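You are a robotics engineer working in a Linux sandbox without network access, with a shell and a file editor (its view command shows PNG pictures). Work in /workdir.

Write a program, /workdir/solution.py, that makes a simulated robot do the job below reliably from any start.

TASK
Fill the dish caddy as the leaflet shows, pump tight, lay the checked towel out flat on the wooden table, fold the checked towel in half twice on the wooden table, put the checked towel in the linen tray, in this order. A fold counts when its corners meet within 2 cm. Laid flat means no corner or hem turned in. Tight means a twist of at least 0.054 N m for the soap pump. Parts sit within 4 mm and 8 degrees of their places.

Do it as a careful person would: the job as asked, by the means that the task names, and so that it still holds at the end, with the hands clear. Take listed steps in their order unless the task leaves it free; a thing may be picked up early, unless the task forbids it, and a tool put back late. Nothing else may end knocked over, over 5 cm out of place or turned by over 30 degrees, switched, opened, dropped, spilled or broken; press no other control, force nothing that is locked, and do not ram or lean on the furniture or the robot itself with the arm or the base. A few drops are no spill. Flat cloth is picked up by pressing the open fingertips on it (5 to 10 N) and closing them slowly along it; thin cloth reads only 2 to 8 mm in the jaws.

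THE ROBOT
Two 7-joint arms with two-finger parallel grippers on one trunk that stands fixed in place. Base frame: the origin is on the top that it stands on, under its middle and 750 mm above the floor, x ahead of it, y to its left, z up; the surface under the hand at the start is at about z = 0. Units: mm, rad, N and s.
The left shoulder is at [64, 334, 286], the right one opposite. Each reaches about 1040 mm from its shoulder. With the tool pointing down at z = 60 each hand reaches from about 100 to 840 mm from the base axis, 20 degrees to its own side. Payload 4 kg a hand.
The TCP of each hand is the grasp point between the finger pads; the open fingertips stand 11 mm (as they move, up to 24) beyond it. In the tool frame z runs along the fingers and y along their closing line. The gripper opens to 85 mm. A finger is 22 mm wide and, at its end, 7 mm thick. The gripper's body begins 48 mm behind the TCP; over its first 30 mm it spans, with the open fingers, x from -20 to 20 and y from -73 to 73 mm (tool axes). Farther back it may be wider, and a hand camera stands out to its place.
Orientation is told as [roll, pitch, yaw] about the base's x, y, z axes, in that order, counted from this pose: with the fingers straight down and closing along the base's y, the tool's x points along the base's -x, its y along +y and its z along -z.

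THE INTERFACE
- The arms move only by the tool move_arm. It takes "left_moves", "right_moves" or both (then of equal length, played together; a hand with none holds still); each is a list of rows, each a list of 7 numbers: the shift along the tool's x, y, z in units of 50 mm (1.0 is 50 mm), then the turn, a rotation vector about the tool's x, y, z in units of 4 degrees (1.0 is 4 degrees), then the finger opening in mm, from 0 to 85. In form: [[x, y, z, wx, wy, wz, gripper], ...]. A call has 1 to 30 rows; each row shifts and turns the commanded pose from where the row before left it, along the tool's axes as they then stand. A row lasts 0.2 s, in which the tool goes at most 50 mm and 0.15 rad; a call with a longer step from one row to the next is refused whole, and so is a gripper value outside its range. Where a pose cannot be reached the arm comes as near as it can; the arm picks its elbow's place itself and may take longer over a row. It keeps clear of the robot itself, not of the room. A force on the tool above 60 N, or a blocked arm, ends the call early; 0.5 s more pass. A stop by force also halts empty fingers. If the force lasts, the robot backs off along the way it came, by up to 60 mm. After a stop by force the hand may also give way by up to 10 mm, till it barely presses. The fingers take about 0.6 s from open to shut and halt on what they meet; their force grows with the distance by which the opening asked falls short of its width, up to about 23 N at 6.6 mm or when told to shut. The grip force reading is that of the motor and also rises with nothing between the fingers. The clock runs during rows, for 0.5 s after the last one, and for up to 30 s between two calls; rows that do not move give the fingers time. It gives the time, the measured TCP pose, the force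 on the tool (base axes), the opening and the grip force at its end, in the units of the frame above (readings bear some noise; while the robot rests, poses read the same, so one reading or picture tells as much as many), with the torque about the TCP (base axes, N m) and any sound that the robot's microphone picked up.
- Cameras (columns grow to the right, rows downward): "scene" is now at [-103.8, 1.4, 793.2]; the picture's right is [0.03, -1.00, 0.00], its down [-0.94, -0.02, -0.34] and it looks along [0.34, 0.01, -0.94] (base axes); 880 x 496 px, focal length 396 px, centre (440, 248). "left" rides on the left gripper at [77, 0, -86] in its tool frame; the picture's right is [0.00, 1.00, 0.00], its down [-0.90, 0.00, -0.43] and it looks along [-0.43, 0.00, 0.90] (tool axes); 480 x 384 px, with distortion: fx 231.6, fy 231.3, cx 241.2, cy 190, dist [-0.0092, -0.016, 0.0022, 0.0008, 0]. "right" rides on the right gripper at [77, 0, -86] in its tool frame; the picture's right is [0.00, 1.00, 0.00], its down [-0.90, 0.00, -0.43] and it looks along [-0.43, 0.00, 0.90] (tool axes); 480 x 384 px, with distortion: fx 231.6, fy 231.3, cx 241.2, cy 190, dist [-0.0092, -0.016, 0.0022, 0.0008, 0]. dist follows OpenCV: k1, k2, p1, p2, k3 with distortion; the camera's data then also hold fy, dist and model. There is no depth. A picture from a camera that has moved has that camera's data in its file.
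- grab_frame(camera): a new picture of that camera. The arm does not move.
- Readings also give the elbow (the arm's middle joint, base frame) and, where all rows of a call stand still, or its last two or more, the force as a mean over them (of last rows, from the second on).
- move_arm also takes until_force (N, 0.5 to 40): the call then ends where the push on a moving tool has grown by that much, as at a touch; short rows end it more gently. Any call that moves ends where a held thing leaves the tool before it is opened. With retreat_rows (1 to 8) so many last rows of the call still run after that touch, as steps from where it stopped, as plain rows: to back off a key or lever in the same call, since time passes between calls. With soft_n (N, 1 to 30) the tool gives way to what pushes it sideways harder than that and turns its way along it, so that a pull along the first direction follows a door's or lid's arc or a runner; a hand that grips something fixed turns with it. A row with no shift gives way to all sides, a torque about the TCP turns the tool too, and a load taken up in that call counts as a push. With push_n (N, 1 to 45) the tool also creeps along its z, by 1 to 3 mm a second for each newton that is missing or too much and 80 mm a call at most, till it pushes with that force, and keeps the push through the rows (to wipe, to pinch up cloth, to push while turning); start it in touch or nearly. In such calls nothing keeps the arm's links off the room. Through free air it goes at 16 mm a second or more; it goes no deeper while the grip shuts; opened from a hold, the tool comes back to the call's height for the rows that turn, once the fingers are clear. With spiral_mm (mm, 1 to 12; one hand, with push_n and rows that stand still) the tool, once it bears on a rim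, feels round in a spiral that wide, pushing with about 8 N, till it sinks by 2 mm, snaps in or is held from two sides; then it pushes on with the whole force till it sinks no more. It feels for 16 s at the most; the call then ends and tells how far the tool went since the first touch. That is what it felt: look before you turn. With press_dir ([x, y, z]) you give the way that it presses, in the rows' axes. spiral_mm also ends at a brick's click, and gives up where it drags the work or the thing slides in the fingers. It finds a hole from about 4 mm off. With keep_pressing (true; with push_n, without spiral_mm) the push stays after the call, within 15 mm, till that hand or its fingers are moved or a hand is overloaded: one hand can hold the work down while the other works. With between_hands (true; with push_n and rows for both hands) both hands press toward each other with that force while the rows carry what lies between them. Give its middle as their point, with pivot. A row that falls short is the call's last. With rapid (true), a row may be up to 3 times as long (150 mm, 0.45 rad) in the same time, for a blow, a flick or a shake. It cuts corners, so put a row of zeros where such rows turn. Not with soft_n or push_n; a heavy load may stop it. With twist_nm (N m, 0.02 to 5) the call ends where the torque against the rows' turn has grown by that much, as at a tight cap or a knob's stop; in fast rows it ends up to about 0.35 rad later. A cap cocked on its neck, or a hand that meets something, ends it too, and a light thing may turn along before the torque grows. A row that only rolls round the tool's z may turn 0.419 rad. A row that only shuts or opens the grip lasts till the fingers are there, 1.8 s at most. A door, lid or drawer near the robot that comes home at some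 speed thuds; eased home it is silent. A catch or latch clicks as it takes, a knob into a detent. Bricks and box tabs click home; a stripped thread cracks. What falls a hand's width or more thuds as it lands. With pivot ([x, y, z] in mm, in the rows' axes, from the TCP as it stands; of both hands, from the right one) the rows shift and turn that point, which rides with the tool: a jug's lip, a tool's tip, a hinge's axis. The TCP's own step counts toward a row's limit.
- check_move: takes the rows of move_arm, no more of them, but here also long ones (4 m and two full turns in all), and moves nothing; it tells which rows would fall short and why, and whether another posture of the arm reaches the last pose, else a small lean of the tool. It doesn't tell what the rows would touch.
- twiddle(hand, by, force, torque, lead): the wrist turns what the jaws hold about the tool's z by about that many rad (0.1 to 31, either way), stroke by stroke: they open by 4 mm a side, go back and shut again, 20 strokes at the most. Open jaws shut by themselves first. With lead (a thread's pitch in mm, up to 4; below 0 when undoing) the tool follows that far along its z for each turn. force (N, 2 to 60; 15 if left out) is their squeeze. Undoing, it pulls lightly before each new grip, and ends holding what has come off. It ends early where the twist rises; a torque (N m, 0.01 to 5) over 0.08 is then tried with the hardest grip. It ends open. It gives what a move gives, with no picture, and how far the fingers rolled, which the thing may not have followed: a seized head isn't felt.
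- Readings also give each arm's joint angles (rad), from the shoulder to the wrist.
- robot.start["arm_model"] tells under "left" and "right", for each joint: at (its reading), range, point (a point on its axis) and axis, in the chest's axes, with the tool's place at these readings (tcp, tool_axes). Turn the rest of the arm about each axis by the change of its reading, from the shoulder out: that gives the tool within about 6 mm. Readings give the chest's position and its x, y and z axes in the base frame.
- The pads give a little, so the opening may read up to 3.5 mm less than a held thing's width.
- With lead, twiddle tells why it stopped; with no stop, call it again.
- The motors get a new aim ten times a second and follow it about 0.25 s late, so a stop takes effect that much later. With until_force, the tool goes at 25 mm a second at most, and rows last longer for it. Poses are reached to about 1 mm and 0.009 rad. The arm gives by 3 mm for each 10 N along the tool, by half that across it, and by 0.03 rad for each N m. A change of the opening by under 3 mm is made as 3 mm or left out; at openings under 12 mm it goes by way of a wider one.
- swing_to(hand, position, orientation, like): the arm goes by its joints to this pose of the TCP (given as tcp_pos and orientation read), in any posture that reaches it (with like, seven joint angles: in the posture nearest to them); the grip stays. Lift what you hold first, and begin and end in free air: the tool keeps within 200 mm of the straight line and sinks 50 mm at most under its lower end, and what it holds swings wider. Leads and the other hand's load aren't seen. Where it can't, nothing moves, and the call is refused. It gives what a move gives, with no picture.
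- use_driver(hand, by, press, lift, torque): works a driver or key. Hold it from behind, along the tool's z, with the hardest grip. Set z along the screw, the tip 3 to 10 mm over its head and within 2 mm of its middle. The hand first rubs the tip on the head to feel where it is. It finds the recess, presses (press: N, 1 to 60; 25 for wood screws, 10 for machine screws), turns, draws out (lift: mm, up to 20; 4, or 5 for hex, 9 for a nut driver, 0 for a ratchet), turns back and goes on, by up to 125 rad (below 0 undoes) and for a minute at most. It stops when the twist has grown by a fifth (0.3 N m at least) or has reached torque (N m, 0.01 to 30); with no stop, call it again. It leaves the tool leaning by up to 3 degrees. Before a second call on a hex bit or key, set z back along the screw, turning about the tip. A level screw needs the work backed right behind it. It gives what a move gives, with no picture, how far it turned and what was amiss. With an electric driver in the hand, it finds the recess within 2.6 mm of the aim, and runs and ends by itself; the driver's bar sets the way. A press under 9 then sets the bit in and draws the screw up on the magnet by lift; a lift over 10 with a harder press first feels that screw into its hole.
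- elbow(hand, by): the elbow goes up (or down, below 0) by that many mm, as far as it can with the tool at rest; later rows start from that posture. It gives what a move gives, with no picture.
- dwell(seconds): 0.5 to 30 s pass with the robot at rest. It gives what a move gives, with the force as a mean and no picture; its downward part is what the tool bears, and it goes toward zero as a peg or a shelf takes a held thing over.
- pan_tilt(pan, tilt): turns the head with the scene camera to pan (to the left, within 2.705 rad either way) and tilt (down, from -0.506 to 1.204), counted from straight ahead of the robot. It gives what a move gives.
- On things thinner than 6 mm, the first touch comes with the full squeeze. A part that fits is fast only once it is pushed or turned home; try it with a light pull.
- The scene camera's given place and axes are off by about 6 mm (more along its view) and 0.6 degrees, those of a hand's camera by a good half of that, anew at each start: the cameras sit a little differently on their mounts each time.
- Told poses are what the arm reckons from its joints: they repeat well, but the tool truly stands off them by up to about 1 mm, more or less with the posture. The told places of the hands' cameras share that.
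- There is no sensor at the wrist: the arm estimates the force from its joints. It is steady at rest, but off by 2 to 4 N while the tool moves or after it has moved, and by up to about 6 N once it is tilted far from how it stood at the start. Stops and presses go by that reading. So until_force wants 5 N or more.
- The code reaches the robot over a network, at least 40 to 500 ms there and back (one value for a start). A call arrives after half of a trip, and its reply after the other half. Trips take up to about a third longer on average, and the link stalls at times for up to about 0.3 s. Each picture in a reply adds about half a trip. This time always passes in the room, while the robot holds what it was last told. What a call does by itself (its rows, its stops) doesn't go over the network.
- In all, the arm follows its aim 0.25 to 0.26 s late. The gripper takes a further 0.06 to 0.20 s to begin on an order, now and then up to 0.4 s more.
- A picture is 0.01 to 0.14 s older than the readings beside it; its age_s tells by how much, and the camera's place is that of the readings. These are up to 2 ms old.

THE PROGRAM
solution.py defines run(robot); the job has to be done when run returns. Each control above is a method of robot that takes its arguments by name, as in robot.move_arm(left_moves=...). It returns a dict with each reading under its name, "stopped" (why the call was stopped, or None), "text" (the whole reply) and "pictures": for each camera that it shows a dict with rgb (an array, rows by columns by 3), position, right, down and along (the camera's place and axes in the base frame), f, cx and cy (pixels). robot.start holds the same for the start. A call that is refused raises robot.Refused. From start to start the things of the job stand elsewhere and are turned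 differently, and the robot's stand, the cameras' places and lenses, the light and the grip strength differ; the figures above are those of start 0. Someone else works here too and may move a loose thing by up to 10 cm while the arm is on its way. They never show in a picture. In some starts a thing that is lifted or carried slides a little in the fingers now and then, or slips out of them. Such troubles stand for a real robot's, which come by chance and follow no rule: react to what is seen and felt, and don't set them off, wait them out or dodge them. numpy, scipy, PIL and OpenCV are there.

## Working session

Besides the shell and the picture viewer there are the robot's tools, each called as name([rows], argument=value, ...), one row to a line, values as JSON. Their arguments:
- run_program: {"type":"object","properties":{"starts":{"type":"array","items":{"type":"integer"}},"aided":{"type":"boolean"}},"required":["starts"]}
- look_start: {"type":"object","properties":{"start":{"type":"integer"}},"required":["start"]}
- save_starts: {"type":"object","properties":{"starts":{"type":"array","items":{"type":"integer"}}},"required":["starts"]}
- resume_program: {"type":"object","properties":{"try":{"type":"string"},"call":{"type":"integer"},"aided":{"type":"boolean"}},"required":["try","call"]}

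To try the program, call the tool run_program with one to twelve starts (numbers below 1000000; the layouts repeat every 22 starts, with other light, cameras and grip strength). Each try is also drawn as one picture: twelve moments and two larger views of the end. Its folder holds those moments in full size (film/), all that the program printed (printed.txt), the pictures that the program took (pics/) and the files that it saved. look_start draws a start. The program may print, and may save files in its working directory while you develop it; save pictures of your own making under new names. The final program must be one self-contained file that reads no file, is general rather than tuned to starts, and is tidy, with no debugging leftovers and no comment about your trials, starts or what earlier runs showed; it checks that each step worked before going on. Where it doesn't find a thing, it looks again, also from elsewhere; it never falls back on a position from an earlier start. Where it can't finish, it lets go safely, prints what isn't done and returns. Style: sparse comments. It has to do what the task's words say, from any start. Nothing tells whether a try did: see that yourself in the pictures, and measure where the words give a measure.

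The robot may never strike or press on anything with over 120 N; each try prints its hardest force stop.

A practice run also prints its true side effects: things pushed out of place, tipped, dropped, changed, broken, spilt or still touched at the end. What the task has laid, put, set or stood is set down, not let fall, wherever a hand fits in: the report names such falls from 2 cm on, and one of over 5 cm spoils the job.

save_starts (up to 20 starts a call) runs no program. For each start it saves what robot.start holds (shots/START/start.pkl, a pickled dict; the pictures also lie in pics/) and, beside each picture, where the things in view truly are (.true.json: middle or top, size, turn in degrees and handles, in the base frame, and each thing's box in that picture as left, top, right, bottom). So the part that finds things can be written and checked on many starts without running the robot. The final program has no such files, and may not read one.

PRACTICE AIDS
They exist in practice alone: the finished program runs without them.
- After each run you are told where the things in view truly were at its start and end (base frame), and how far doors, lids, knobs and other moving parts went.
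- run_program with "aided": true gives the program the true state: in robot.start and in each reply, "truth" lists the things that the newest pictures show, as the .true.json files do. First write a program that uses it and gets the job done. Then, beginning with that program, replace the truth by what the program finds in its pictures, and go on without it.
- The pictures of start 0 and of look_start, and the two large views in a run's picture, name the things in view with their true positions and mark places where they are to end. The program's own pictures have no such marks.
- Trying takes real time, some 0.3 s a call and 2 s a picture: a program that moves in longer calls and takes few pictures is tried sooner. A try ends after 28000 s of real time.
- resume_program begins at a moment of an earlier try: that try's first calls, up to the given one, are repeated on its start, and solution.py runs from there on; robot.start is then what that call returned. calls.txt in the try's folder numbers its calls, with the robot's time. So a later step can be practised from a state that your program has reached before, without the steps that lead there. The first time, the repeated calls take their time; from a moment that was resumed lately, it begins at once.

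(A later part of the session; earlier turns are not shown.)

View /workdir/out/a.png

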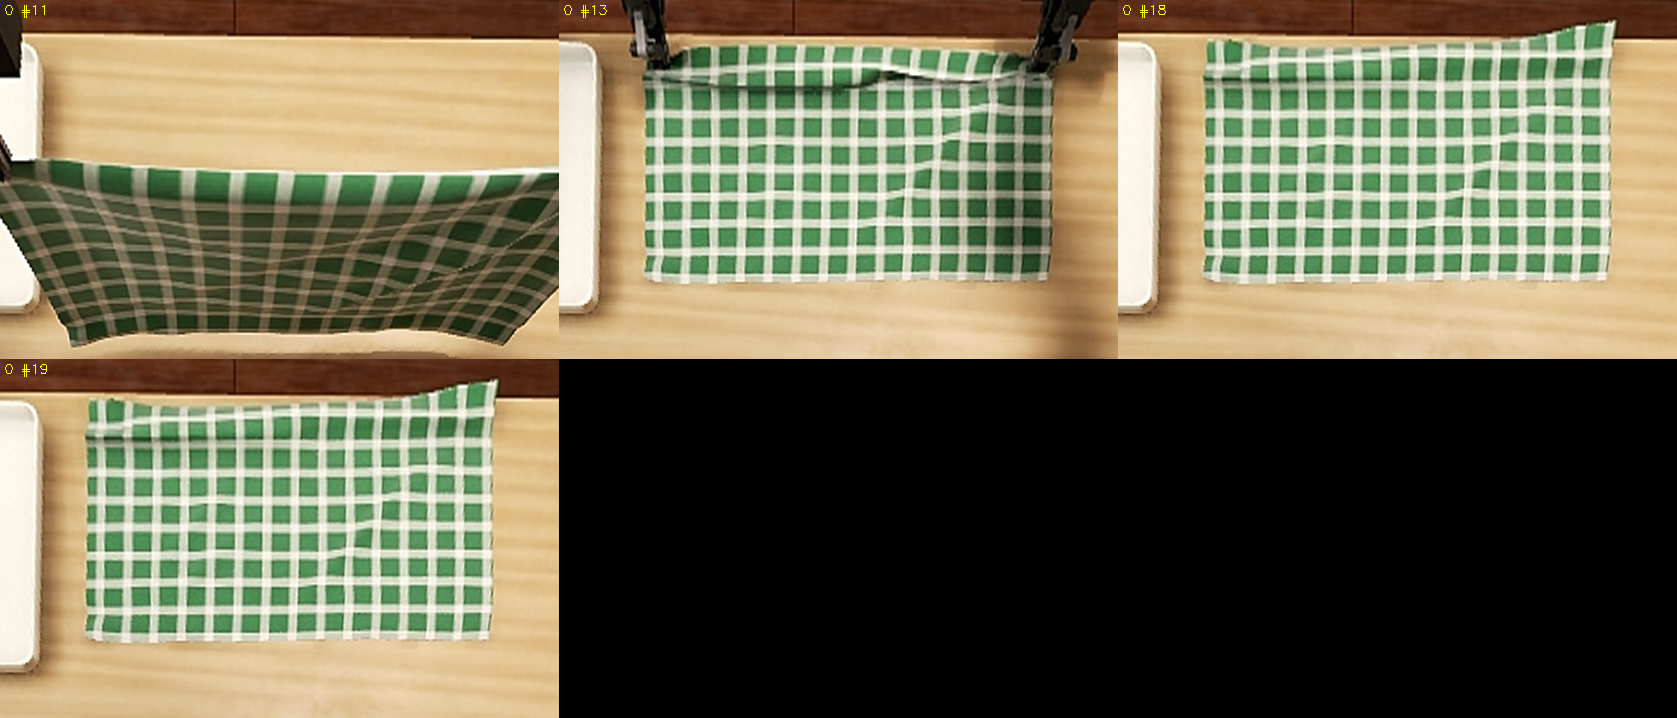

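```bash
cd /workdir; wc -l dev/*.py; cat dev/core.py
```

```text
    24 dev/base0.py
   338 dev/caddy.py
   166 dev/cloth.py
   363 dev/core.py
    34 dev/dbg.py
    37 dev/dbg2.py
    39 dev/exp_fold.py
    73 dev/exp_move.py
    13 dev/exp_screw.py
    19 dev/exp_survey.py
    32 dev/mock.py
    18 dev/mont.py
   186 dev/parts.py
     6 dev/run_caddy.py
     4 dev/run_e.py
    13 dev/run_flat.py
   265 dev/shapes.py
    18 dev/sheet.py
    18 dev/sm.py
    11 dev/t1.py
    28 dev/t10.py
     7 dev/t11.py
    36 dev/t12.py
    13 dev/t13.py
    16 dev/t14.py
    10 dev/t15.py
    13 dev/t16.py
    13 dev/t17.py
    12 dev/t18.py
     9 dev/t19.py
    18 dev/t2.py
    12 dev/t20.py
    13 dev/t21.py
    14 dev/t3.py
    13 dev/t4.py
    17 dev/t5.py
    10 dev/t6.py
    63 dev/t7.py
     8 dev/t8.py
    21 dev/t9.py
   265 dev/towel.py
    18 dev/tr.py
    10 dev/util.py
    25 dev/zoom.py
  2341 total
import collections
import contextlib
import functools
import itertools
import math

import cv2
import numpy as np
from scipy import ndimage, spatial
from scipy.spatial.transform import Rotation

UP = np.array([0.0, 0.0, 1.0])
POINTING_DOWN = np.diag([-1.0, 1.0, -1.0])
HANDS = ("left", "right")
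OPEN = 85.0
WRIST = 309.0
LENS = np.array([77.0, 0.0, -86.0])


class Failed(Exception):
    """A step did not work."""


class Slipped(Failed):
    """A held thing left the fingers."""


# ---------------------------------------------------------------- geometry

def vec(*a):
    return np.array(a, float)


def norm(v):
    return float(np.linalg.norm(v))


def unit(v):
    return np.asarray(v, float) / max(norm(v), 1e-9)


def rot(v):
    return Rotation.from_rotvec(np.asarray(v, float)).as_matrix()


def rotvec(R):
    return Rotation.from_matrix(R).as_rotvec()


def rz(a):
    c, s = math.cos(a), math.sin(a)
    return np.array([[c, -s, 0], [s, c, 0], [0, 0, 1.0]])


def heading(v):
    return math.atan2(v[1], v[0])


def flat(a):
    return vec(math.cos(a), math.sin(a), 0)


def wrap(a, period=2 * math.pi):
    return (a + period / 2) % period - period / 2


def at_height(p, z):
    return vec(p[0], p[1], z)


def level_grid(low, high, res, z):
    x, y = np.meshgrid(np.arange(low[0], high[0], res), np.arange(low[1], high[1], res), indexing="ij")
    return np.stack([x, y, np.full(x.shape, float(z))], -1)


def disc(radius):
    n = 2 * int(round(radius)) + 1
    return cv2.getStructuringElement(cv2.MORPH_ELLIPSE, (n, n))


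def down(yaw=0.0, lean=0.0):
    """Tool axes: fingers down, their tips leaning by `lean` toward the heading `yaw`."""
    return rz(yaw) @ rot([0, -lean, 0]) @ POINTING_DOWN


def spin_between(A, B):
    rel = B @ A.T
    return math.atan2(rel[1, 0] - rel[0, 1], rel[0, 0] + rel[1, 1])


def blend(start, goal, fractions, laps=0):
    """Poses on the straight line, with `laps` more turns about the vertical, and the angle turned."""
    (p0, R0), (p1, R1) = start, goal
    spin = spin_between(R0, R1)
    rest = rotvec(rz(-spin) @ R1 @ R0.T)
    spin += laps * 2 * math.pi
    return [(p0 + (p1 - p0) * t, rz(spin * t) @ rot(rest * t) @ R0) for t in fractions], abs(spin) + norm(rest)


def eased(n):
    t = np.arange(1, n + 1) / n
    return t * t * (3 - 2 * t)


# ---------------------------------------------------------------- the robot

def tip_length(width):
    """How far the fingertips stand beyond the TCP."""
    return 24 - 13 * ((width - 10) / 75) ** 2


def hand_blocks(width):
    """Convex pieces of fingers and palm in the tool frame, as (z, y from, y to, half x) sections."""
    e, g = tip_length(width), width / 2
    finger = [[(e, g, g + 7, 11), (e - 18, g, g + 13, 11), (e - 38, g, g + 15, 11)],
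              [(e - 36, g + 1, g + 17, 14), (e - 50, g + 1, g + 23, 17), (e - 62, g + 1, g + 31, 18)],
              [(e - 52, g, g + 20, 19), (-80, 8, 48 + g * 0.6, 19), (-100, 8, 48 + g * 0.4, 19)]]
    blocks = [[(x, s * y, z) for z, a, b, half in part for y in (a, b) for x in (-half, half)]
              for part in finger for s in (-1, 1)]
    blocks.append([(x, y, z) for z, half in ((-48, 20), (-100, 36)) for y in (-32, 32) for x in (-half, half)])
    return [np.array(b, float) for b in blocks]


class Arm:
    """Kinematics of one arm."""

    def __init__(self, model, chest):
        self.zero = np.array(model["at"])
        self.limit = np.array(model["range"])
        self.point = np.array(model["point"]) + chest
        self.axis = np.array([unit(a) for a in model["axis"]])
        self.tcp = np.array(model["tcp"]) + chest
        self.axes = np.array(model["tool_axes"]).T

    def forward(self, q):
        turns = Rotation.from_rotvec(self.axis * (q - self.zero)[:, None]).as_matrix()
        R, t, points, axes = np.eye(3), np.zeros(3), [], []
        for p, a, T in zip(self.point, self.axis, turns):
            points.append(R @ p + t)
            axes.append(R @ a)
            t = R @ (p - T @ p) + t
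            R = R @ T
        return R @ self.tcp + t, R @ self.axes, np.array(points), np.array(axes)

    def follow(self, q, p, R, steps=8):
        """The joint angles nearest to q that reach the pose, and the miss in mm."""
        miss = 1e9
        for _ in range(steps):
            tp, tR, points, axes = self.forward(q)
            err = np.r_[p - tp, 300 * rotvec(R @ tR.T)]
            miss = norm(err)
            if miss < 0.5:
                break
            J = np.vstack([np.cross(axes, tp - points).T, 300 * axes.T])
            step = J.T @ np.linalg.solve(J @ J.T + 100 * np.eye(6), err)
            q = q + step * min(1, 0.5 / max(norm(step), 1e-9))
        return q, miss

    def margin(self, q):
        return float(np.min(np.minimum(q - self.limit[:, 0], self.limit[:, 1] - q)))

    def solve(self, p, R):
        """The elbow-up posture for a pose and its margin to the joints' ends (below 0: out of reach)."""
        out = heading(p - WRIST * R[:, 2] - self.point[0])
        q = vec(out * np.sign(self.axis[0, 2]), 0.4, 0, 1.6, 0, 1.15, 0)
        _, tR, _, axes = self.forward(q)
        q[6] = spin_between(tR, R) * np.sign(axes[6, 2])
        q, miss = self.follow(q, p, R, 25)
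        q = wrap(q)
        return q, min(self.margin(q), q[3] - 0.3) if miss < 2 else -1.0


class View:
    """A picture with its camera."""

    def __init__(self, picture):
        self.tool = None
        self.rgb = np.ascontiguousarray(picture["rgb"])
        self.h, self.w = self.rgb.shape[:2]
        self.pos = np.array(picture["position"], float)
        u, _, vt = np.linalg.svd(np.array([picture[k] for k in ("right", "down", "along")], float).T)
        self.R = u @ vt
        self.f = vec(picture["f"], picture.get("fy", picture["f"]))
        self.c = vec(picture["cx"], picture["cy"]) - 0.5
        self.dist = np.array(picture.get("dist", np.zeros(5)), float)
        self.told = self.pos, self.R
        self.free = np.ones((self.h, self.w), np.uint8)

    def mount(self, offset):
        """Corrects the camera's place by a shift (mm) and a turn (mrad) in its own axes."""
        pos, R = self.told
        self.pos, self.R = pos + R @ offset[:3], R @ rot(offset[3:] / 1000)

    def mask_hand(self, p, R, width):
        self.tool = p, R
        for block in hand_blocks(width):
            hull = cv2.convexHull(np.clip(self.project(p + block @ R.T), -2000, 2000).astype(np.int32))
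            cv2.fillConvexPoly(self.free, hull, 0)
        self.free = cv2.erode(self.free, disc(10))

    def sees(self, P):
        uv = self.project(P)
        u, v = np.rint(uv[..., 0]).astype(int), np.rint(uv[..., 1]).astype(int)
        inside = (u >= 2) & (u < self.w - 2) & (v >= 2) & (v < self.h - 2) & ((P - self.pos) @ self.R[:, 2] > 20)
        return inside & (self.free[np.clip(v, 0, self.h - 1), np.clip(u, 0, self.w - 1)] > 0)

    def distort(self, n):
        k1, k2, p1, p2, k3 = self.dist
        x, y = n[..., 0], n[..., 1]
        r2 = np.minimum(x * x + y * y, 2.2)
        k = 1 + r2 * (k1 + r2 * (k2 + r2 * k3))
        return np.stack([x * k + 2 * p1 * x * y + p2 * (r2 + 2 * x * x),
                         y * k + 2 * p2 * x * y + p1 * (r2 + 2 * y * y)], -1)

    def project(self, P):
        c = (np.asarray(P, float) - self.pos) @ self.R
        return self.distort(c[..., :2] / np.maximum(c[..., 2:], 1.0)) * self.f + self.c

    def rays(self, uv):
        goal = (np.asarray(uv, float) - self.c) / self.f
        n = goal.copy()
        for _ in range(6):
            n += goal - self.distort(n)
        d = np.concatenate([n, np.ones(n.shape[:-1] + (1,))], -1) @ self.R.T
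        return d / np.linalg.norm(d, axis=-1, keepdims=True)

    def on_plane(self, uv, z=0.0):
        d = self.rays(uv)
        return self.pos + d * (z - self.pos[2]) / np.minimum(d[..., 2:], -1e-3)


class Rig:
    """Moves the hands along poses and takes pictures."""

    def __init__(self, robot):
        self.robot = robot
        self.now = robot.start
        chest = np.array(robot.start["chest position"])
        self.arm = {h: Arm(robot.start["arm_model"][h], chest) for h in HANDS}
        self.grip = {h: OPEN if self.width(h) > 20 else 0.0 for h in HANDS}
        self.offset = {camera: np.zeros(6) for camera in HANDS + ("scene",)}

    def pos(self, hand):
        return np.array(self.now[hand + "_tcp_pos"], float)

    def axes(self, hand):
        return Rotation.from_euler("xyz", self.now[hand + "_orientation"]).as_matrix() @ POINTING_DOWN

    def pose(self, hand):
        return self.pos(hand), self.axes(hand)

    def joints(self, hand):
        return np.array(self.now[hand + "_joint angles"], float)

    def width(self, hand):
        return self.now[hand + "_width"]

    def force(self, hand):
        return np.array(self.now[hand + "_wrist_force"], float)

    def call(self, name, **args):
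        try:
            self.now = getattr(self.robot, name)(**args)
        except self.robot.Refused as why:
            raise Failed(f"{name} was refused: {why}")
        stopped = self.now["stopped"]
        if stopped and "left the tool" in stopped:
            raise Slipped(stopped)
        return stopped

    def look(self, camera):
        view = View(self.robot.grab_frame(camera=camera)["pictures"][camera])
        view.mount(self.offset[camera])
        if camera in HANDS:
            view.mask_hand(*self.pose(camera), self.width(camera))
        return view

    def trace(self, paths, grips=None, **options):
        """Sends each hand through its list of poses, one row each. Returns why it stopped, if it did."""
        rows = {}
        for hand, poses in paths.items():
            p0, R0 = self.pose(hand)
            rows[hand] = []
            for i, (p, R) in enumerate(poses):
                grip = self.grip[hand] if grips is None else grips[i]
                row = *(R0.T @ (p - p0) / 50), *(rotvec(R0.T @ R) / math.radians(4)), grip
                rows[hand].append([float(x) for x in row])
                p0, R0 = p, R
            self.grip[hand] = rows[hand][-1][-1]
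        for i in range(0, max(map(len, rows.values())), 30):
            stopped = self.call("move_arm", **{h + "_moves": r[i:i + 30] for h, r in rows.items()}, **options)
            if stopped:
                return stopped
        return None

    def route(self, hand, goal):
        """Which way round the wrist should turn: (margin to the joints' ends, laps, angle)."""
        arm, start, options = self.arm[hand], self.pose(hand), []
        for laps in (0, 1, -1):
            angle = blend(start, goal, [], laps)[1]
            if laps and (angle > 7.5 or options[0][0] >= 0):
                continue
            n = math.ceil(max(angle / 0.4, norm(goal[0] - start[0]) / 70, 1))
            q, worst = self.joints(hand), 0.0
            for p, R in blend(start, goal, np.arange(1, n + 1) / n, laps)[0]:
                q, miss = arm.follow(q, p, R)
                worst = min(worst, arm.margin(q), 0 if miss < 3 else -1)
            options.append((worst, laps, angle))
        return max(options, key=lambda o: o[0] - 0.01 * o[2])

    def move(self, goals, step=45, ease=False, **options):
        """Straight lines to a pose for one hand or both. A stop that was not asked for is a failure."""
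        routes = {h: self.route(h, goal) for h, goal in goals.items()}
        rows = max(max(norm(goals[h][0] - self.pos(h)) / step, r[2] / 0.14) for h, r in routes.items())
        n = max(1, math.ceil(rows * (1.5 if ease else 1)))
        fractions = eased(n) if ease else np.arange(1, n + 1) / n
        stopped = self.trace({h: blend(self.pose(h), goal, fractions, routes[h][1])[0]
                              for h, goal in goals.items()}, **options)
        if options:
            return stopped
        if stopped:
            raise Failed(stopped)
        for hand, (p, R) in goals.items():
            if norm(self.pos(hand) - p) > 12 or norm(rotvec(self.axes(hand).T @ R)) > 0.12:
                raise Failed(f"the {hand} hand fell short of its goal")
        return None

    def shift(self, hands, by, **options):
        return self.move({h: (self.pos(h) + by, self.axes(h)) for h in hands}, **options)

    def set_grip(self, hands, width):
        self.trace({h: [self.pose(h)] for h in hands}, [width])

    def raise_elbow(self, hand):
        best = self.arm[hand].forward(self.arm[hand].solve(*self.pose(hand))[0])[2][3]
        elbow = np.array(self.now[hand + "_elbow"])
        if norm(elbow - best) > 110 and best[2] > elbow[2] + 10:
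            self.call("elbow", hand=hand, by=float(best[2] - elbow[2]))

    def fly(self, goals, height):
        """Up to a safe height, across, and down to the goals."""
        low = {h: (at_height(self.pos(h), height), self.axes(h)) for h in goals if self.pos(h)[2] < height - 5}
        if low:
            self.move(low)
        across = {h: (at_height(p, max(p[2], height)), R) for h, (p, R) in goals.items()}
        for hand, (p, R) in across.items():
            self.raise_elbow(hand)
            if self.route(hand, (p, R))[0] < -0.08:
                self.swing(hand, p, R)
        self.move(across)
        for hand in goals:
            self.raise_elbow(hand)
        if any(p[2] < height for p, _ in goals.values()):
            self.move(goals)

    def swing(self, hand, p, R):
        """Changes the arm's posture by its joints, well above the table."""
        high = 330
        if self.pos(hand)[2] < high - 5:
            self.move({hand: (at_height(self.pos(hand), high), self.axes(hand))})
        p = at_height(p, max(p[2], high))
        self.call("swing_to", hand=hand, position=p.tolist(), like=self.arm[hand].solve(p, R)[0].tolist(),
                  orientation=Rotation.from_matrix(R @ POINTING_DOWN).as_euler("xyz").tolist())
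```

```bash
cd /workdir; cat dev/cloth.py; cat dev/towel.py
```

```text
# ---------------------------------------------------------------- seeing the towel

LENGTH, BREADTH, CHECK = 466.0, 300.0, 33.3
DIAGONAL = math.hypot(LENGTH, BREADTH)


def tints(rgb, blur=0.8):
    """Log ratios that don't depend on brightness: green over red, and red over blue."""
    log = np.log(cv2.GaussianBlur(rgb.astype(np.float32), (0, 0), blur) + 8)
    return log[..., 1] - log[..., 0], log[..., 0] - log[..., 2]


def largest(mask):
    n, labels, stats, _ = cv2.connectedComponentsWithStats(mask.astype(np.uint8))
    return labels == 1 + np.argmax(stats[1:, cv2.CC_STAT_AREA]) if n > 1 else mask.astype(bool)


class Plan:
    """A picture laid onto a level plane: rows run along x, columns along y."""

    def __init__(self, view, low, high, res, z):
        self.low, self.res, self.z = vec(*low[:2]), res, z
        self.points = level_grid(low, high, res, z)
        uv = view.project(self.points).astype(np.float32)
        self.rgb = cv2.remap(view.rgb, uv[..., 0], uv[..., 1], cv2.INTER_LINEAR)
        self.seen = view.sees(self.points)

    def sample(self, image, P):
        index = (np.asarray(P)[..., :2] - self.low) / self.res
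        return ndimage.map_coordinates(image.astype(np.float32), np.moveaxis(index, -1, 0), order=1)

    def outline(self, mask):
        contours = cv2.findContours(mask.astype(np.uint8), cv2.RETR_EXTERNAL, cv2.CHAIN_APPROX_NONE)[0]
        c = max(contours, key=len)[:, 0]
        return self.points[c[:, 1], c[:, 0]]


class Corner:
    """A place to pinch: a tip, the way into the cloth and, at a true corner, its two hems."""

    def __init__(self, point, inward, hems=None, score=0.0):
        self.point, self.inward, self.hems, self.score = point, unit(inward), hems, score


def fit_line(points):
    middle = points.mean(0)
    _, s, vt = np.linalg.svd(points - middle, full_matrices=False)
    return middle, vt[0], s[1] / math.sqrt(len(points))


def crossing(p, d, q, e):
    return p + d * np.linalg.lstsq(np.c_[d, -e], q - p, rcond=None)[0][0]


class Cloth(Plan):
    """The towel as it lies on the table."""

    def __init__(self, view, low, high, res=1.5, z=2.0):
        super().__init__(view, low, high, res, z)
        self.green, warm = tints(self.rgb)
        green = cv2.morphologyEx(((self.green > 0.3) & self.seen).astype(np.uint8), cv2.MORPH_OPEN, disc(1))
        body = largest(cv2.morphologyEx(green, cv2.MORPH_CLOSE, disc(14 / res)))
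        if body.sum() * res ** 2 < 1500:
            raise Failed("the towel is not in sight")
        away = ndimage.distance_transform_edt(~body) * res
        white = np.percentile(warm[body & self.seen], 90)
        wood = warm[(away > 14) & (away < 60) & self.seen & (warm > white + 0.15)]
        limit = white + 0.45 * ((np.median(wood) if wood.size else white + 0.6) - white)
        mask = (((warm < limit) | (green > 0)) & (away < 15) & self.seen).astype(np.uint8)
        mask = cv2.morphologyEx(cv2.morphologyEx(mask, cv2.MORPH_CLOSE, disc(2)), cv2.MORPH_OPEN, disc(2))
        self.mask = ndimage.binary_fill_holes(largest(mask))
        self.area = self.mask.sum() * res ** 2
        self.edge = self.outline(self.mask)
        self.centre = self.points[self.mask].mean(0)
        self.corners = self.find_corners()

    def weave(self, point, a, b, size=62):
        """How well the checks run along a and b, undisturbed, in the square at point (0 to 1)."""
        t = np.arange(4, size, 2.0)
        P = point + t[:, None, None] * a + t[None, :, None] * b
        if self.sample(self.seen, P).mean() < 0.9:
            return 0.0
        patch = self.sample(self.green, P)
        patch = (patch - patch.mean()) / (np.linalg.norm(patch - patch.mean()) + 1e-6)
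        period, phase = (g.reshape(-1, 1) for g in np.meshgrid(CHECK * vec(0.9, 1, 1.1, 1.2), np.arange(0, 1, 0.05)))
        stripes = np.clip((np.abs((t / period - phase) % 1 - 0.5) - 0.15) * 8 + 0.5, 0, 1)
        along_a, along_b = (stripes[np.argmax(stripes @ (m - m.mean()) / stripes.std(1))]
                            for m in (patch.mean(1), patch.mean(0)))
        model = np.outer(along_a, along_b)
        return float(np.sum(patch * model) / (np.linalg.norm(model - model.mean()) + 1e-6))

    def tips(self, span=30):
        """Indices of the outline's sharpest outward points."""
        k = int(span / self.res / 1.15)
        chord = (np.roll(self.edge, k, 0) + np.roll(self.edge, -k, 0)) / 2
        sharp = np.linalg.norm(chord - self.edge, axis=1) * (self.sample(self.mask, chord) > 0.5)
        peaks = (sharp == ndimage.maximum_filter1d(sharp, 2 * k, mode="wrap")) & (sharp > 0.35 * span)
        return np.flatnonzero(peaks)

    def find_corners(self):
        """The towel's own corners that lie flat and free: square, straight and true to the weave."""
        found, steps = [], np.arange(1, int(70 / self.res))
        clear = cv2.erode(self.seen.astype(np.uint8), disc(3), borderValue=0)
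        for i in self.tips():
            tip, lines = self.edge[i], []
            for way in (1, -1):
                side = self.edge[(i + way * steps) % len(self.edge)]
                r = np.linalg.norm(side - tip, axis=1)
                side = side[(r > 7) & (r < 52)]
                if len(side) > 12 and r.max() > 48 and self.sample(clear, side).mean() > 0.9:
                    middle, d, rms = fit_line(side)
                    lines.append((middle, d * np.sign(d @ (middle - tip)), rms))
            if len(lines) < 2:
                continue
            (p, a, rms_a), (q, b, rms_b) = lines
            point = crossing(p, a, q, b)
            if max(rms_a, rms_b) < 2.2 and abs(a @ b) < 0.34 and norm(point - tip) < 9:
                score = self.weave(point, a, b)
                if score > 0.68 and all(norm(point - c.point) > 20 for c in found):
                    found.append(Corner(point, a + b, (a, b), score))
        return found

    def extremity(self, way, near=None):
        """The outline's farthest point along a direction, as a place to pinch."""
        edge = self.edge if near is None else self.edge[np.linalg.norm(self.edge - near, axis=1) < 90]
        if not len(edge):
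            raise Failed("the towel is not where it was")
        point = edge[np.argmax(edge @ way)]
        around = self.points[self.mask & (np.linalg.norm(self.points - point, axis=-1) < 45)]
        return Corner(point, around.mean(0) - point)

    def corner_near(self, point, reach):
        near = [c for c in self.corners if norm(c.point - point) < reach]
        return min(near, key=lambda c: norm(c.point - point), default=None)

    def long_hems(self):
        """Pairs of corners (left one first) with a long hem stretched between them."""
        pairs = []
        for a in self.corners:
            for b in self.corners:
                d = a.point - b.point
                if d[1] > 0 and -70 < norm(d) - LENGTH < 25 and \
                        max(h @ unit(d) for h in b.hems) > 0.9 and max(-h @ unit(d) for h in a.hems) > 0.9:
                    pairs.append((a, b))
        return pairs

    def hem_from(self, corner, way):
        """The far end of the straight piece of outline that leaves a corner along one of its hems."""
        start = np.argmin(np.linalg.norm(self.edge - corner.point, axis=1))
        walk = np.roll(self.edge, -start, 0) - corner.point
        walk = walk if walk[20] @ way > walk[-20] @ way else walk[::-1]
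        end = 30
        while end < len(walk) // 2:
            middle, d, _ = fit_line(walk[:end])
            if np.abs(np.cross(walk[:end + 5] - middle, d)[:, 2]).max() > 7:
                break
            end += 5
        return corner.point + walk[end - 1]

    def dent(self, ring):
        """How far the outline strays from the polygon through these points, in mm."""
        polygon = np.array(ring, np.float32)[:, :2].copy()
        off = [cv2.pointPolygonTest(polygon, (float(p[0]), float(p[1])), True) for p in self.edge[::2]]
        return float(np.percentile(np.abs(off), 98))


# ---------------------------------------------------------------- the tray

TRAY = Shape([(np.vstack([lathe((18, 0), (18, 28), middle=c, sides=24) for c in frame((274, 194), (0, 0, 0))]), "grey")],
             spacing=8)
RIM = vec(0, -113, 32)
LEVEL = (15, 15, 0.01, 0.01, 0.01, 80)


def reaching(arm, p, yaw):
    """Tool axes for a point: fingers down, leaning toward or from the shoulder no more than it takes."""
    out = heading(p - arm.point[0])
    for lean in sorted(np.arange(-0.7, 1.3, 0.05), key=abs):
        q, margin = arm.solve(p, down(out, lean) @ rz(math.pi))
        if margin > 0.06 and q[3] > 0.55:
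            return down(out, lean) @ rz(out - yaw)
    raise Failed("a place is out of reach")


def either_way(arm, *stops):
    """Half a turn more or none: it keeps the wrist off its end through these (point, yaw), the camera outward."""
    def merit(turn):
        angles = np.unwrap([(yaw + turn - heading(p - arm.point[0])) % (2 * math.pi) for p, yaw in stops])
        outward = math.sin(stops[-1][1] + turn) * arm.point[0][1] < 0
        return min(angles.min(), 2 * math.pi - angles.max(), 0.45) + 0.1 * outward

    return max((0, math.pi), key=merit)


class Tray:
    """Finds the linen tray and slides it by its rim with the left hand."""

    def __init__(self, rig):
        self.rig, self.home = rig, None

    def find(self):
        rig = self.rig
        for y in (-150, -60, 300):
            rig.fly({"right": (vec(380, -420, 300), down(1.57))}, 250)
            rig.fly({"left": (vec(520, y, 330), reaching(rig.arm["left"], vec(520, y, 330), -2.5))}, 250)
            view = rig.look("scene")
            guesses = Evidence([view], (60, -350), (620, 560), TRAY.tones, 5, 32).guesses(
                TRAY, [(np.eye(3), turns(180, 4) - math.pi / 2, [0])], 3)
            tray = max((refine(guess, [view], spread=LEVEL) for guess in guesses), key=lambda t: t.score)
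            if tray.score > SURE:
                return tray, view
        raise Failed("the linen tray was not found")

    def true_scene_camera(self):
        """Measures the tray with the right hand's camera, and corrects the scene camera's mount by it."""
        rig, views = self.rig, []
        tray, view = self.find()
        rig.fly({"left": (vec(330, 420, 330), down(-1.57))}, 250)
        for yaw, slant in ((1.5, 0.3), (2.1, 0.4)):
            p, R = eye(tray.p, yaw, 370, slant)
            rig.fly({"right": (p, R)}, 200)
            views.append(rig.look("right"))
        true = settle(tray.nudged, LEVEL, views, reaches=(16, 12, 8, 6, 4, 3, 2, 1.5))

        def place(x):
            rig.offset["scene"] = x
            view.mount(x)
            return true

        if true.score < SURE or settle(place, (6, 6, 8, 10, 10, 10), [view], reaches=(12, 9, 6, 4, 3, 2, 1.5)).score < SURE:
            rig.offset["scene"] = np.zeros(6)
            raise Failed("the linen tray is not where it was")

    def slide(self, goal):
        rig, hand = self.rig, "left"
        for _ in range(TRIES):
            tray, _ = self.find()
            if norm(tray.p - goal.p) < 15 and norm(rotvec(tray.R.T @ goal.R)) < 0.1:
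                return
            start, end = ((t.world(RIM), down(heading(-t.R[:, 0]))) for t in (tray, goal))
            try:
                rig.grip[hand] = 40.0
                rig.fly({hand: (start[0] + 45 * UP, start[1])}, 130)
                if not rig.move({hand: start}, step=12, until_force=10):
                    rig.trace({hand: [start] * 5}, [30, 20, 10, 0, 0])
                    if 2 < rig.width(hand) < 7:
                        self.home = self.home or tray
                        rig.move({hand: (end[0] + 2 * UP, end[1])}, step=25, ease=True)
            except Failed as why:
                print(f"linen tray: {why}")
            rig.set_grip([hand], 30)
            rig.shift([hand], 70 * UP)
        raise Failed("the linen tray could not be moved")


# ---------------------------------------------------------------- handling the towel

TOUCH = 30.0
SIDE = {"left": 1, "right": -1}


class Towel:
    """Lays the towel out, folds it and puts it away."""

    def __init__(self, rig, middle):
        self.rig, self.middle, self.tray = rig, middle, Tray(rig)
        self.brink = self.last = None
        self.random = np.random.default_rng(0)

    def pose(self, hand, p, yaw):
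        return p, reaching(self.rig.arm[hand], p, yaw)

    def park(self, hands=HANDS):
        self.rig.fly({hand: (vec(370, self.middle + SIDE[hand] * 460, 290), down(-SIDE[hand] * 1.57))
                      for hand in hands}, 150)

    def see(self):
        return Cloth(self.rig.look("scene"), (100, self.middle - 390), (self.brink + 20, self.middle + 310))

    def find_brink(self):
        """Where the table ends, far from the robot."""
        plan = Plan(self.rig.look("scene"), (450, self.middle - 250), (700, self.middle + 250), 2, 0)
        fall = np.diff(cv2.GaussianBlur(plan.rgb, (0, 0), 1).mean(2), axis=0)
        self.brink = float(plan.points[np.argmin(np.median(fall, axis=1)), 0, 0]) - 6

    def can_pinch(self, hand, point):
        return (215 < norm(at_height(point - self.rig.arm[hand].point[0], 0)) < 710 and norm(point[:2]) > 130 and
                point[0] < self.brink - 12 and -375 < point[1] - self.middle < 270)

    def pinch(self, spots, opening=38):
        """Presses the open fingertips on the cloth at (point, yaw) and closes them along it."""
        rig = self.rig
        rig.grip.update({hand: opening for hand in spots})
        rig.fly({h: self.pose(h, at_height(p, 100), yaw) for h, (p, yaw) in spots.items()}, 140)
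        rig.move({h: self.pose(h, at_height(p, TOUCH), yaw) for h, (p, yaw) in spots.items()}, step=25)
        for widths in ([opening] * 4, [*np.linspace(opening, 0, 6)[1:], 0, 0]):
            rig.trace({h: [rig.pose(h)] * len(widths) for h in spots}, widths, push_n=8)
        rig.shift(spots, 20 * UP, step=12)
        if not all(1 < rig.width(hand) < 14 for hand in spots):
            note('MISS',[(h,rig.width(h),rig.now[h+'_grip_force']) for h in spots])
            raise Failed("the pinch missed the cloth")

    def release(self, hands, opening=45):
        rig = self.rig
        with contextlib.suppress(Slipped):
            rig.trace({h: [rig.pose(h)] * 4 for h in hands}, [15, 30, opening, opening])
        rig.grip.update({hand: opening for hand in hands})
        with contextlib.suppress(Slipped):
            rig.shift(hands, 70 * UP, step=25)

    def trail(self, hand):
        """Lifts the towel clear by one hand and draws it out across the table."""
        rig, side = self.rig, SIDE[hand]
        rig.move({hand: self.pose(hand, at_height(rig.pos(hand), 280), heading(-rig.axes(hand)[:, 0]))})
        rig.move({hand: self.pose(hand, vec(450, self.middle + side * 260, 570), -side * 2.2)}, ease=True)
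        rig.move({hand: self.pose(hand, vec(380, self.middle - side * 210, 45), -side * 2.2)}, step=40)
        self.last = rig.pos(hand)
        self.release([hand])

    def draw_out(self, cloth):
        """A first or fresh start: hangs the towel from a corner or a tip."""
        ways = [flat(a) for a in self.random.uniform(0, 2 * math.pi, 10)]
        away = cloth.centre if self.last is None else self.last
        for tip in cloth.corners + sorted(map(cloth.extremity, ways), key=lambda c: -norm(c.point - away)):
            point, yaw = tip.point + 28 * tip.inward, heading(tip.inward)
            for hand in HANDS[::1 if point[1] > 0 else -1]:
                if self.can_pinch(hand, point):
                    self.pinch({hand: (point, yaw + either_way(self.rig.arm[hand], (point, yaw)))}, 42)
                    return self.trail(hand)
        raise Failed("the towel is out of reach")

    def pairs(self, cloth):
        """Two places to hold the towel by, the most promising first: along a long hem if one shows."""
        def by_corner(corner, toward):
            along, across = sorted(corner.hems, key=lambda hem: -hem @ (toward - corner.point))
            return corner.point + 20 * along + 30 * across, heading(along)

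        def by_tip(tip, toward):
            way = unit(tip.inward + unit(toward - tip.point))
            return tip.point + 28 * way, heading(way)

        for a, b in cloth.long_hems():
            yield "hem", by_corner(a, b.point), by_corner(b, a.point)
        hems = [(c, cloth.hem_from(c, c.hems[k]), c.hems[1 - k]) for c in cloth.corners for k in (0, 1)]
        for corner, end, across in sorted(hems, key=lambda h: -norm(h[1] - h[0].point)):
            way = unit(end - corner.point)
            if norm(end - corner.point) > BREADTH + 35:
                yield "part hem", by_corner(corner, end), (end - 45 * way + 30 * across, heading(way))
        for corner, i in itertools.product(cloth.corners, cloth.tips()):
            span = cloth.edge[i] - corner.point
            if -70 < norm(span) - LENGTH < 25 and max(hem @ unit(span) for hem in corner.hems) > 0.96:
                tip = cloth.extremity(unit(span), cloth.edge[i])
                yield "corner tip", by_corner(corner, tip.point), by_tip(tip, corner.point)
        hull = cloth.edge[spatial.ConvexHull(cloth.edge[:, :2]).vertices]
        a, b = max(itertools.combinations(hull, 2), key=lambda pair: norm(pair[0] - pair[1]))
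        if norm(a - b) > 400:
            yield "ends", by_tip(cloth.extremity(a - b), b), by_tip(cloth.extremity(b - a), a)

    def spread(self, spots):
        """Hangs the towel from two places beyond the table's edge, and draws it back over the edge."""
        rig = self.rig
        span = spots["left"][0] - spots["right"][0]
        turn, half = math.pi / 2 - heading(span), norm(span) / 2 - 5
        for hand, (p, yaw) in spots.items():
            goals = [(vec(x, self.middle + SIDE[hand] * half, 0), yaw + turn) for x in (self.brink, 250)]
            spots[hand] = p, yaw + either_way(rig.arm[hand], (p, yaw), *goals)

        def to(x, z, **options):
            return rig.move({h: self.pose(h, vec(x, self.middle + SIDE[h] * half, z), spots[h][1] + turn)
                             for h in HANDS}, **options)

        self.pinch(spots)
        rig.move({h: self.pose(h, at_height(p, 200), yaw) for h, (p, yaw) in spots.items()})
        to(450, 340, ease=True)
        half = DIAGONAL / 2
        to(450, 340, step=4, until_force=6)
        half = (rig.pos("left") - rig.pos("right"))[1] / 2 - 5
        note('stretched',norm(span),half*2+10,rig.force('left'),rig.force('right'),rig.width('left'),rig.width('right'))
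        to(self.brink + 55, 300, ease=True)
        to(self.brink + 55, 110, step=35)
        x = self.brink - 240
        to(x, 45, step=25)
        while x > 200:
            over = self.see().edge[:, 0].max() - (self.brink - 18)
            if over < 4:
                break
            x -= 35 if over > 12 else over
            to(x, 45, step=20)
        to(x, TOUCH + 3)
        self.release(HANDS)

    def is_flat(self, cloth):
        if len(cloth.corners) != 4:
            return False
        ring = sorted((c.point for c in cloth.corners), key=lambda p: heading(p - cloth.centre))
        sides = sorted(norm(a - b) for a, b in zip(ring, np.roll(ring, 1, 0)))
        return sides[0] > BREADTH - 12 and sides[2] > LENGTH - 15 and cloth.dent(ring) < 9

    def flatten(self):
        for _ in range(ROUNDS):
            self.park()
            cloth = self.see()
            if self.is_flat(cloth):
                return cloth
            try:
                for kind, *pair in self.pairs(cloth):
                    spots = dict(zip(HANDS, sorted(pair, key=lambda spot: -spot[0][1])))
                    if all(self.can_pinch(hand, p) for hand, (p, _) in spots.items()):
                        print(kind)
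                        self.spread(spots)
                        break
                else:
                    print('draw out')
                    self.draw_out(cloth)
            except Failed as why:
                print(f"towel: {why}")
                self.recover()
        raise Failed("the towel could not be laid flat")

    def recover(self):
        rig = self.rig
        holding = [hand for hand in HANDS if rig.grip[hand] == 0 and rig.width(hand) > 1]
        if holding and rig.pos(holding[0])[2] > 70:
            other = HANDS[holding[0] == "left"]
            self.release([other])
            self.park([other])
            self.trail(holding[0])
        else:
            self.release(HANDS)
```

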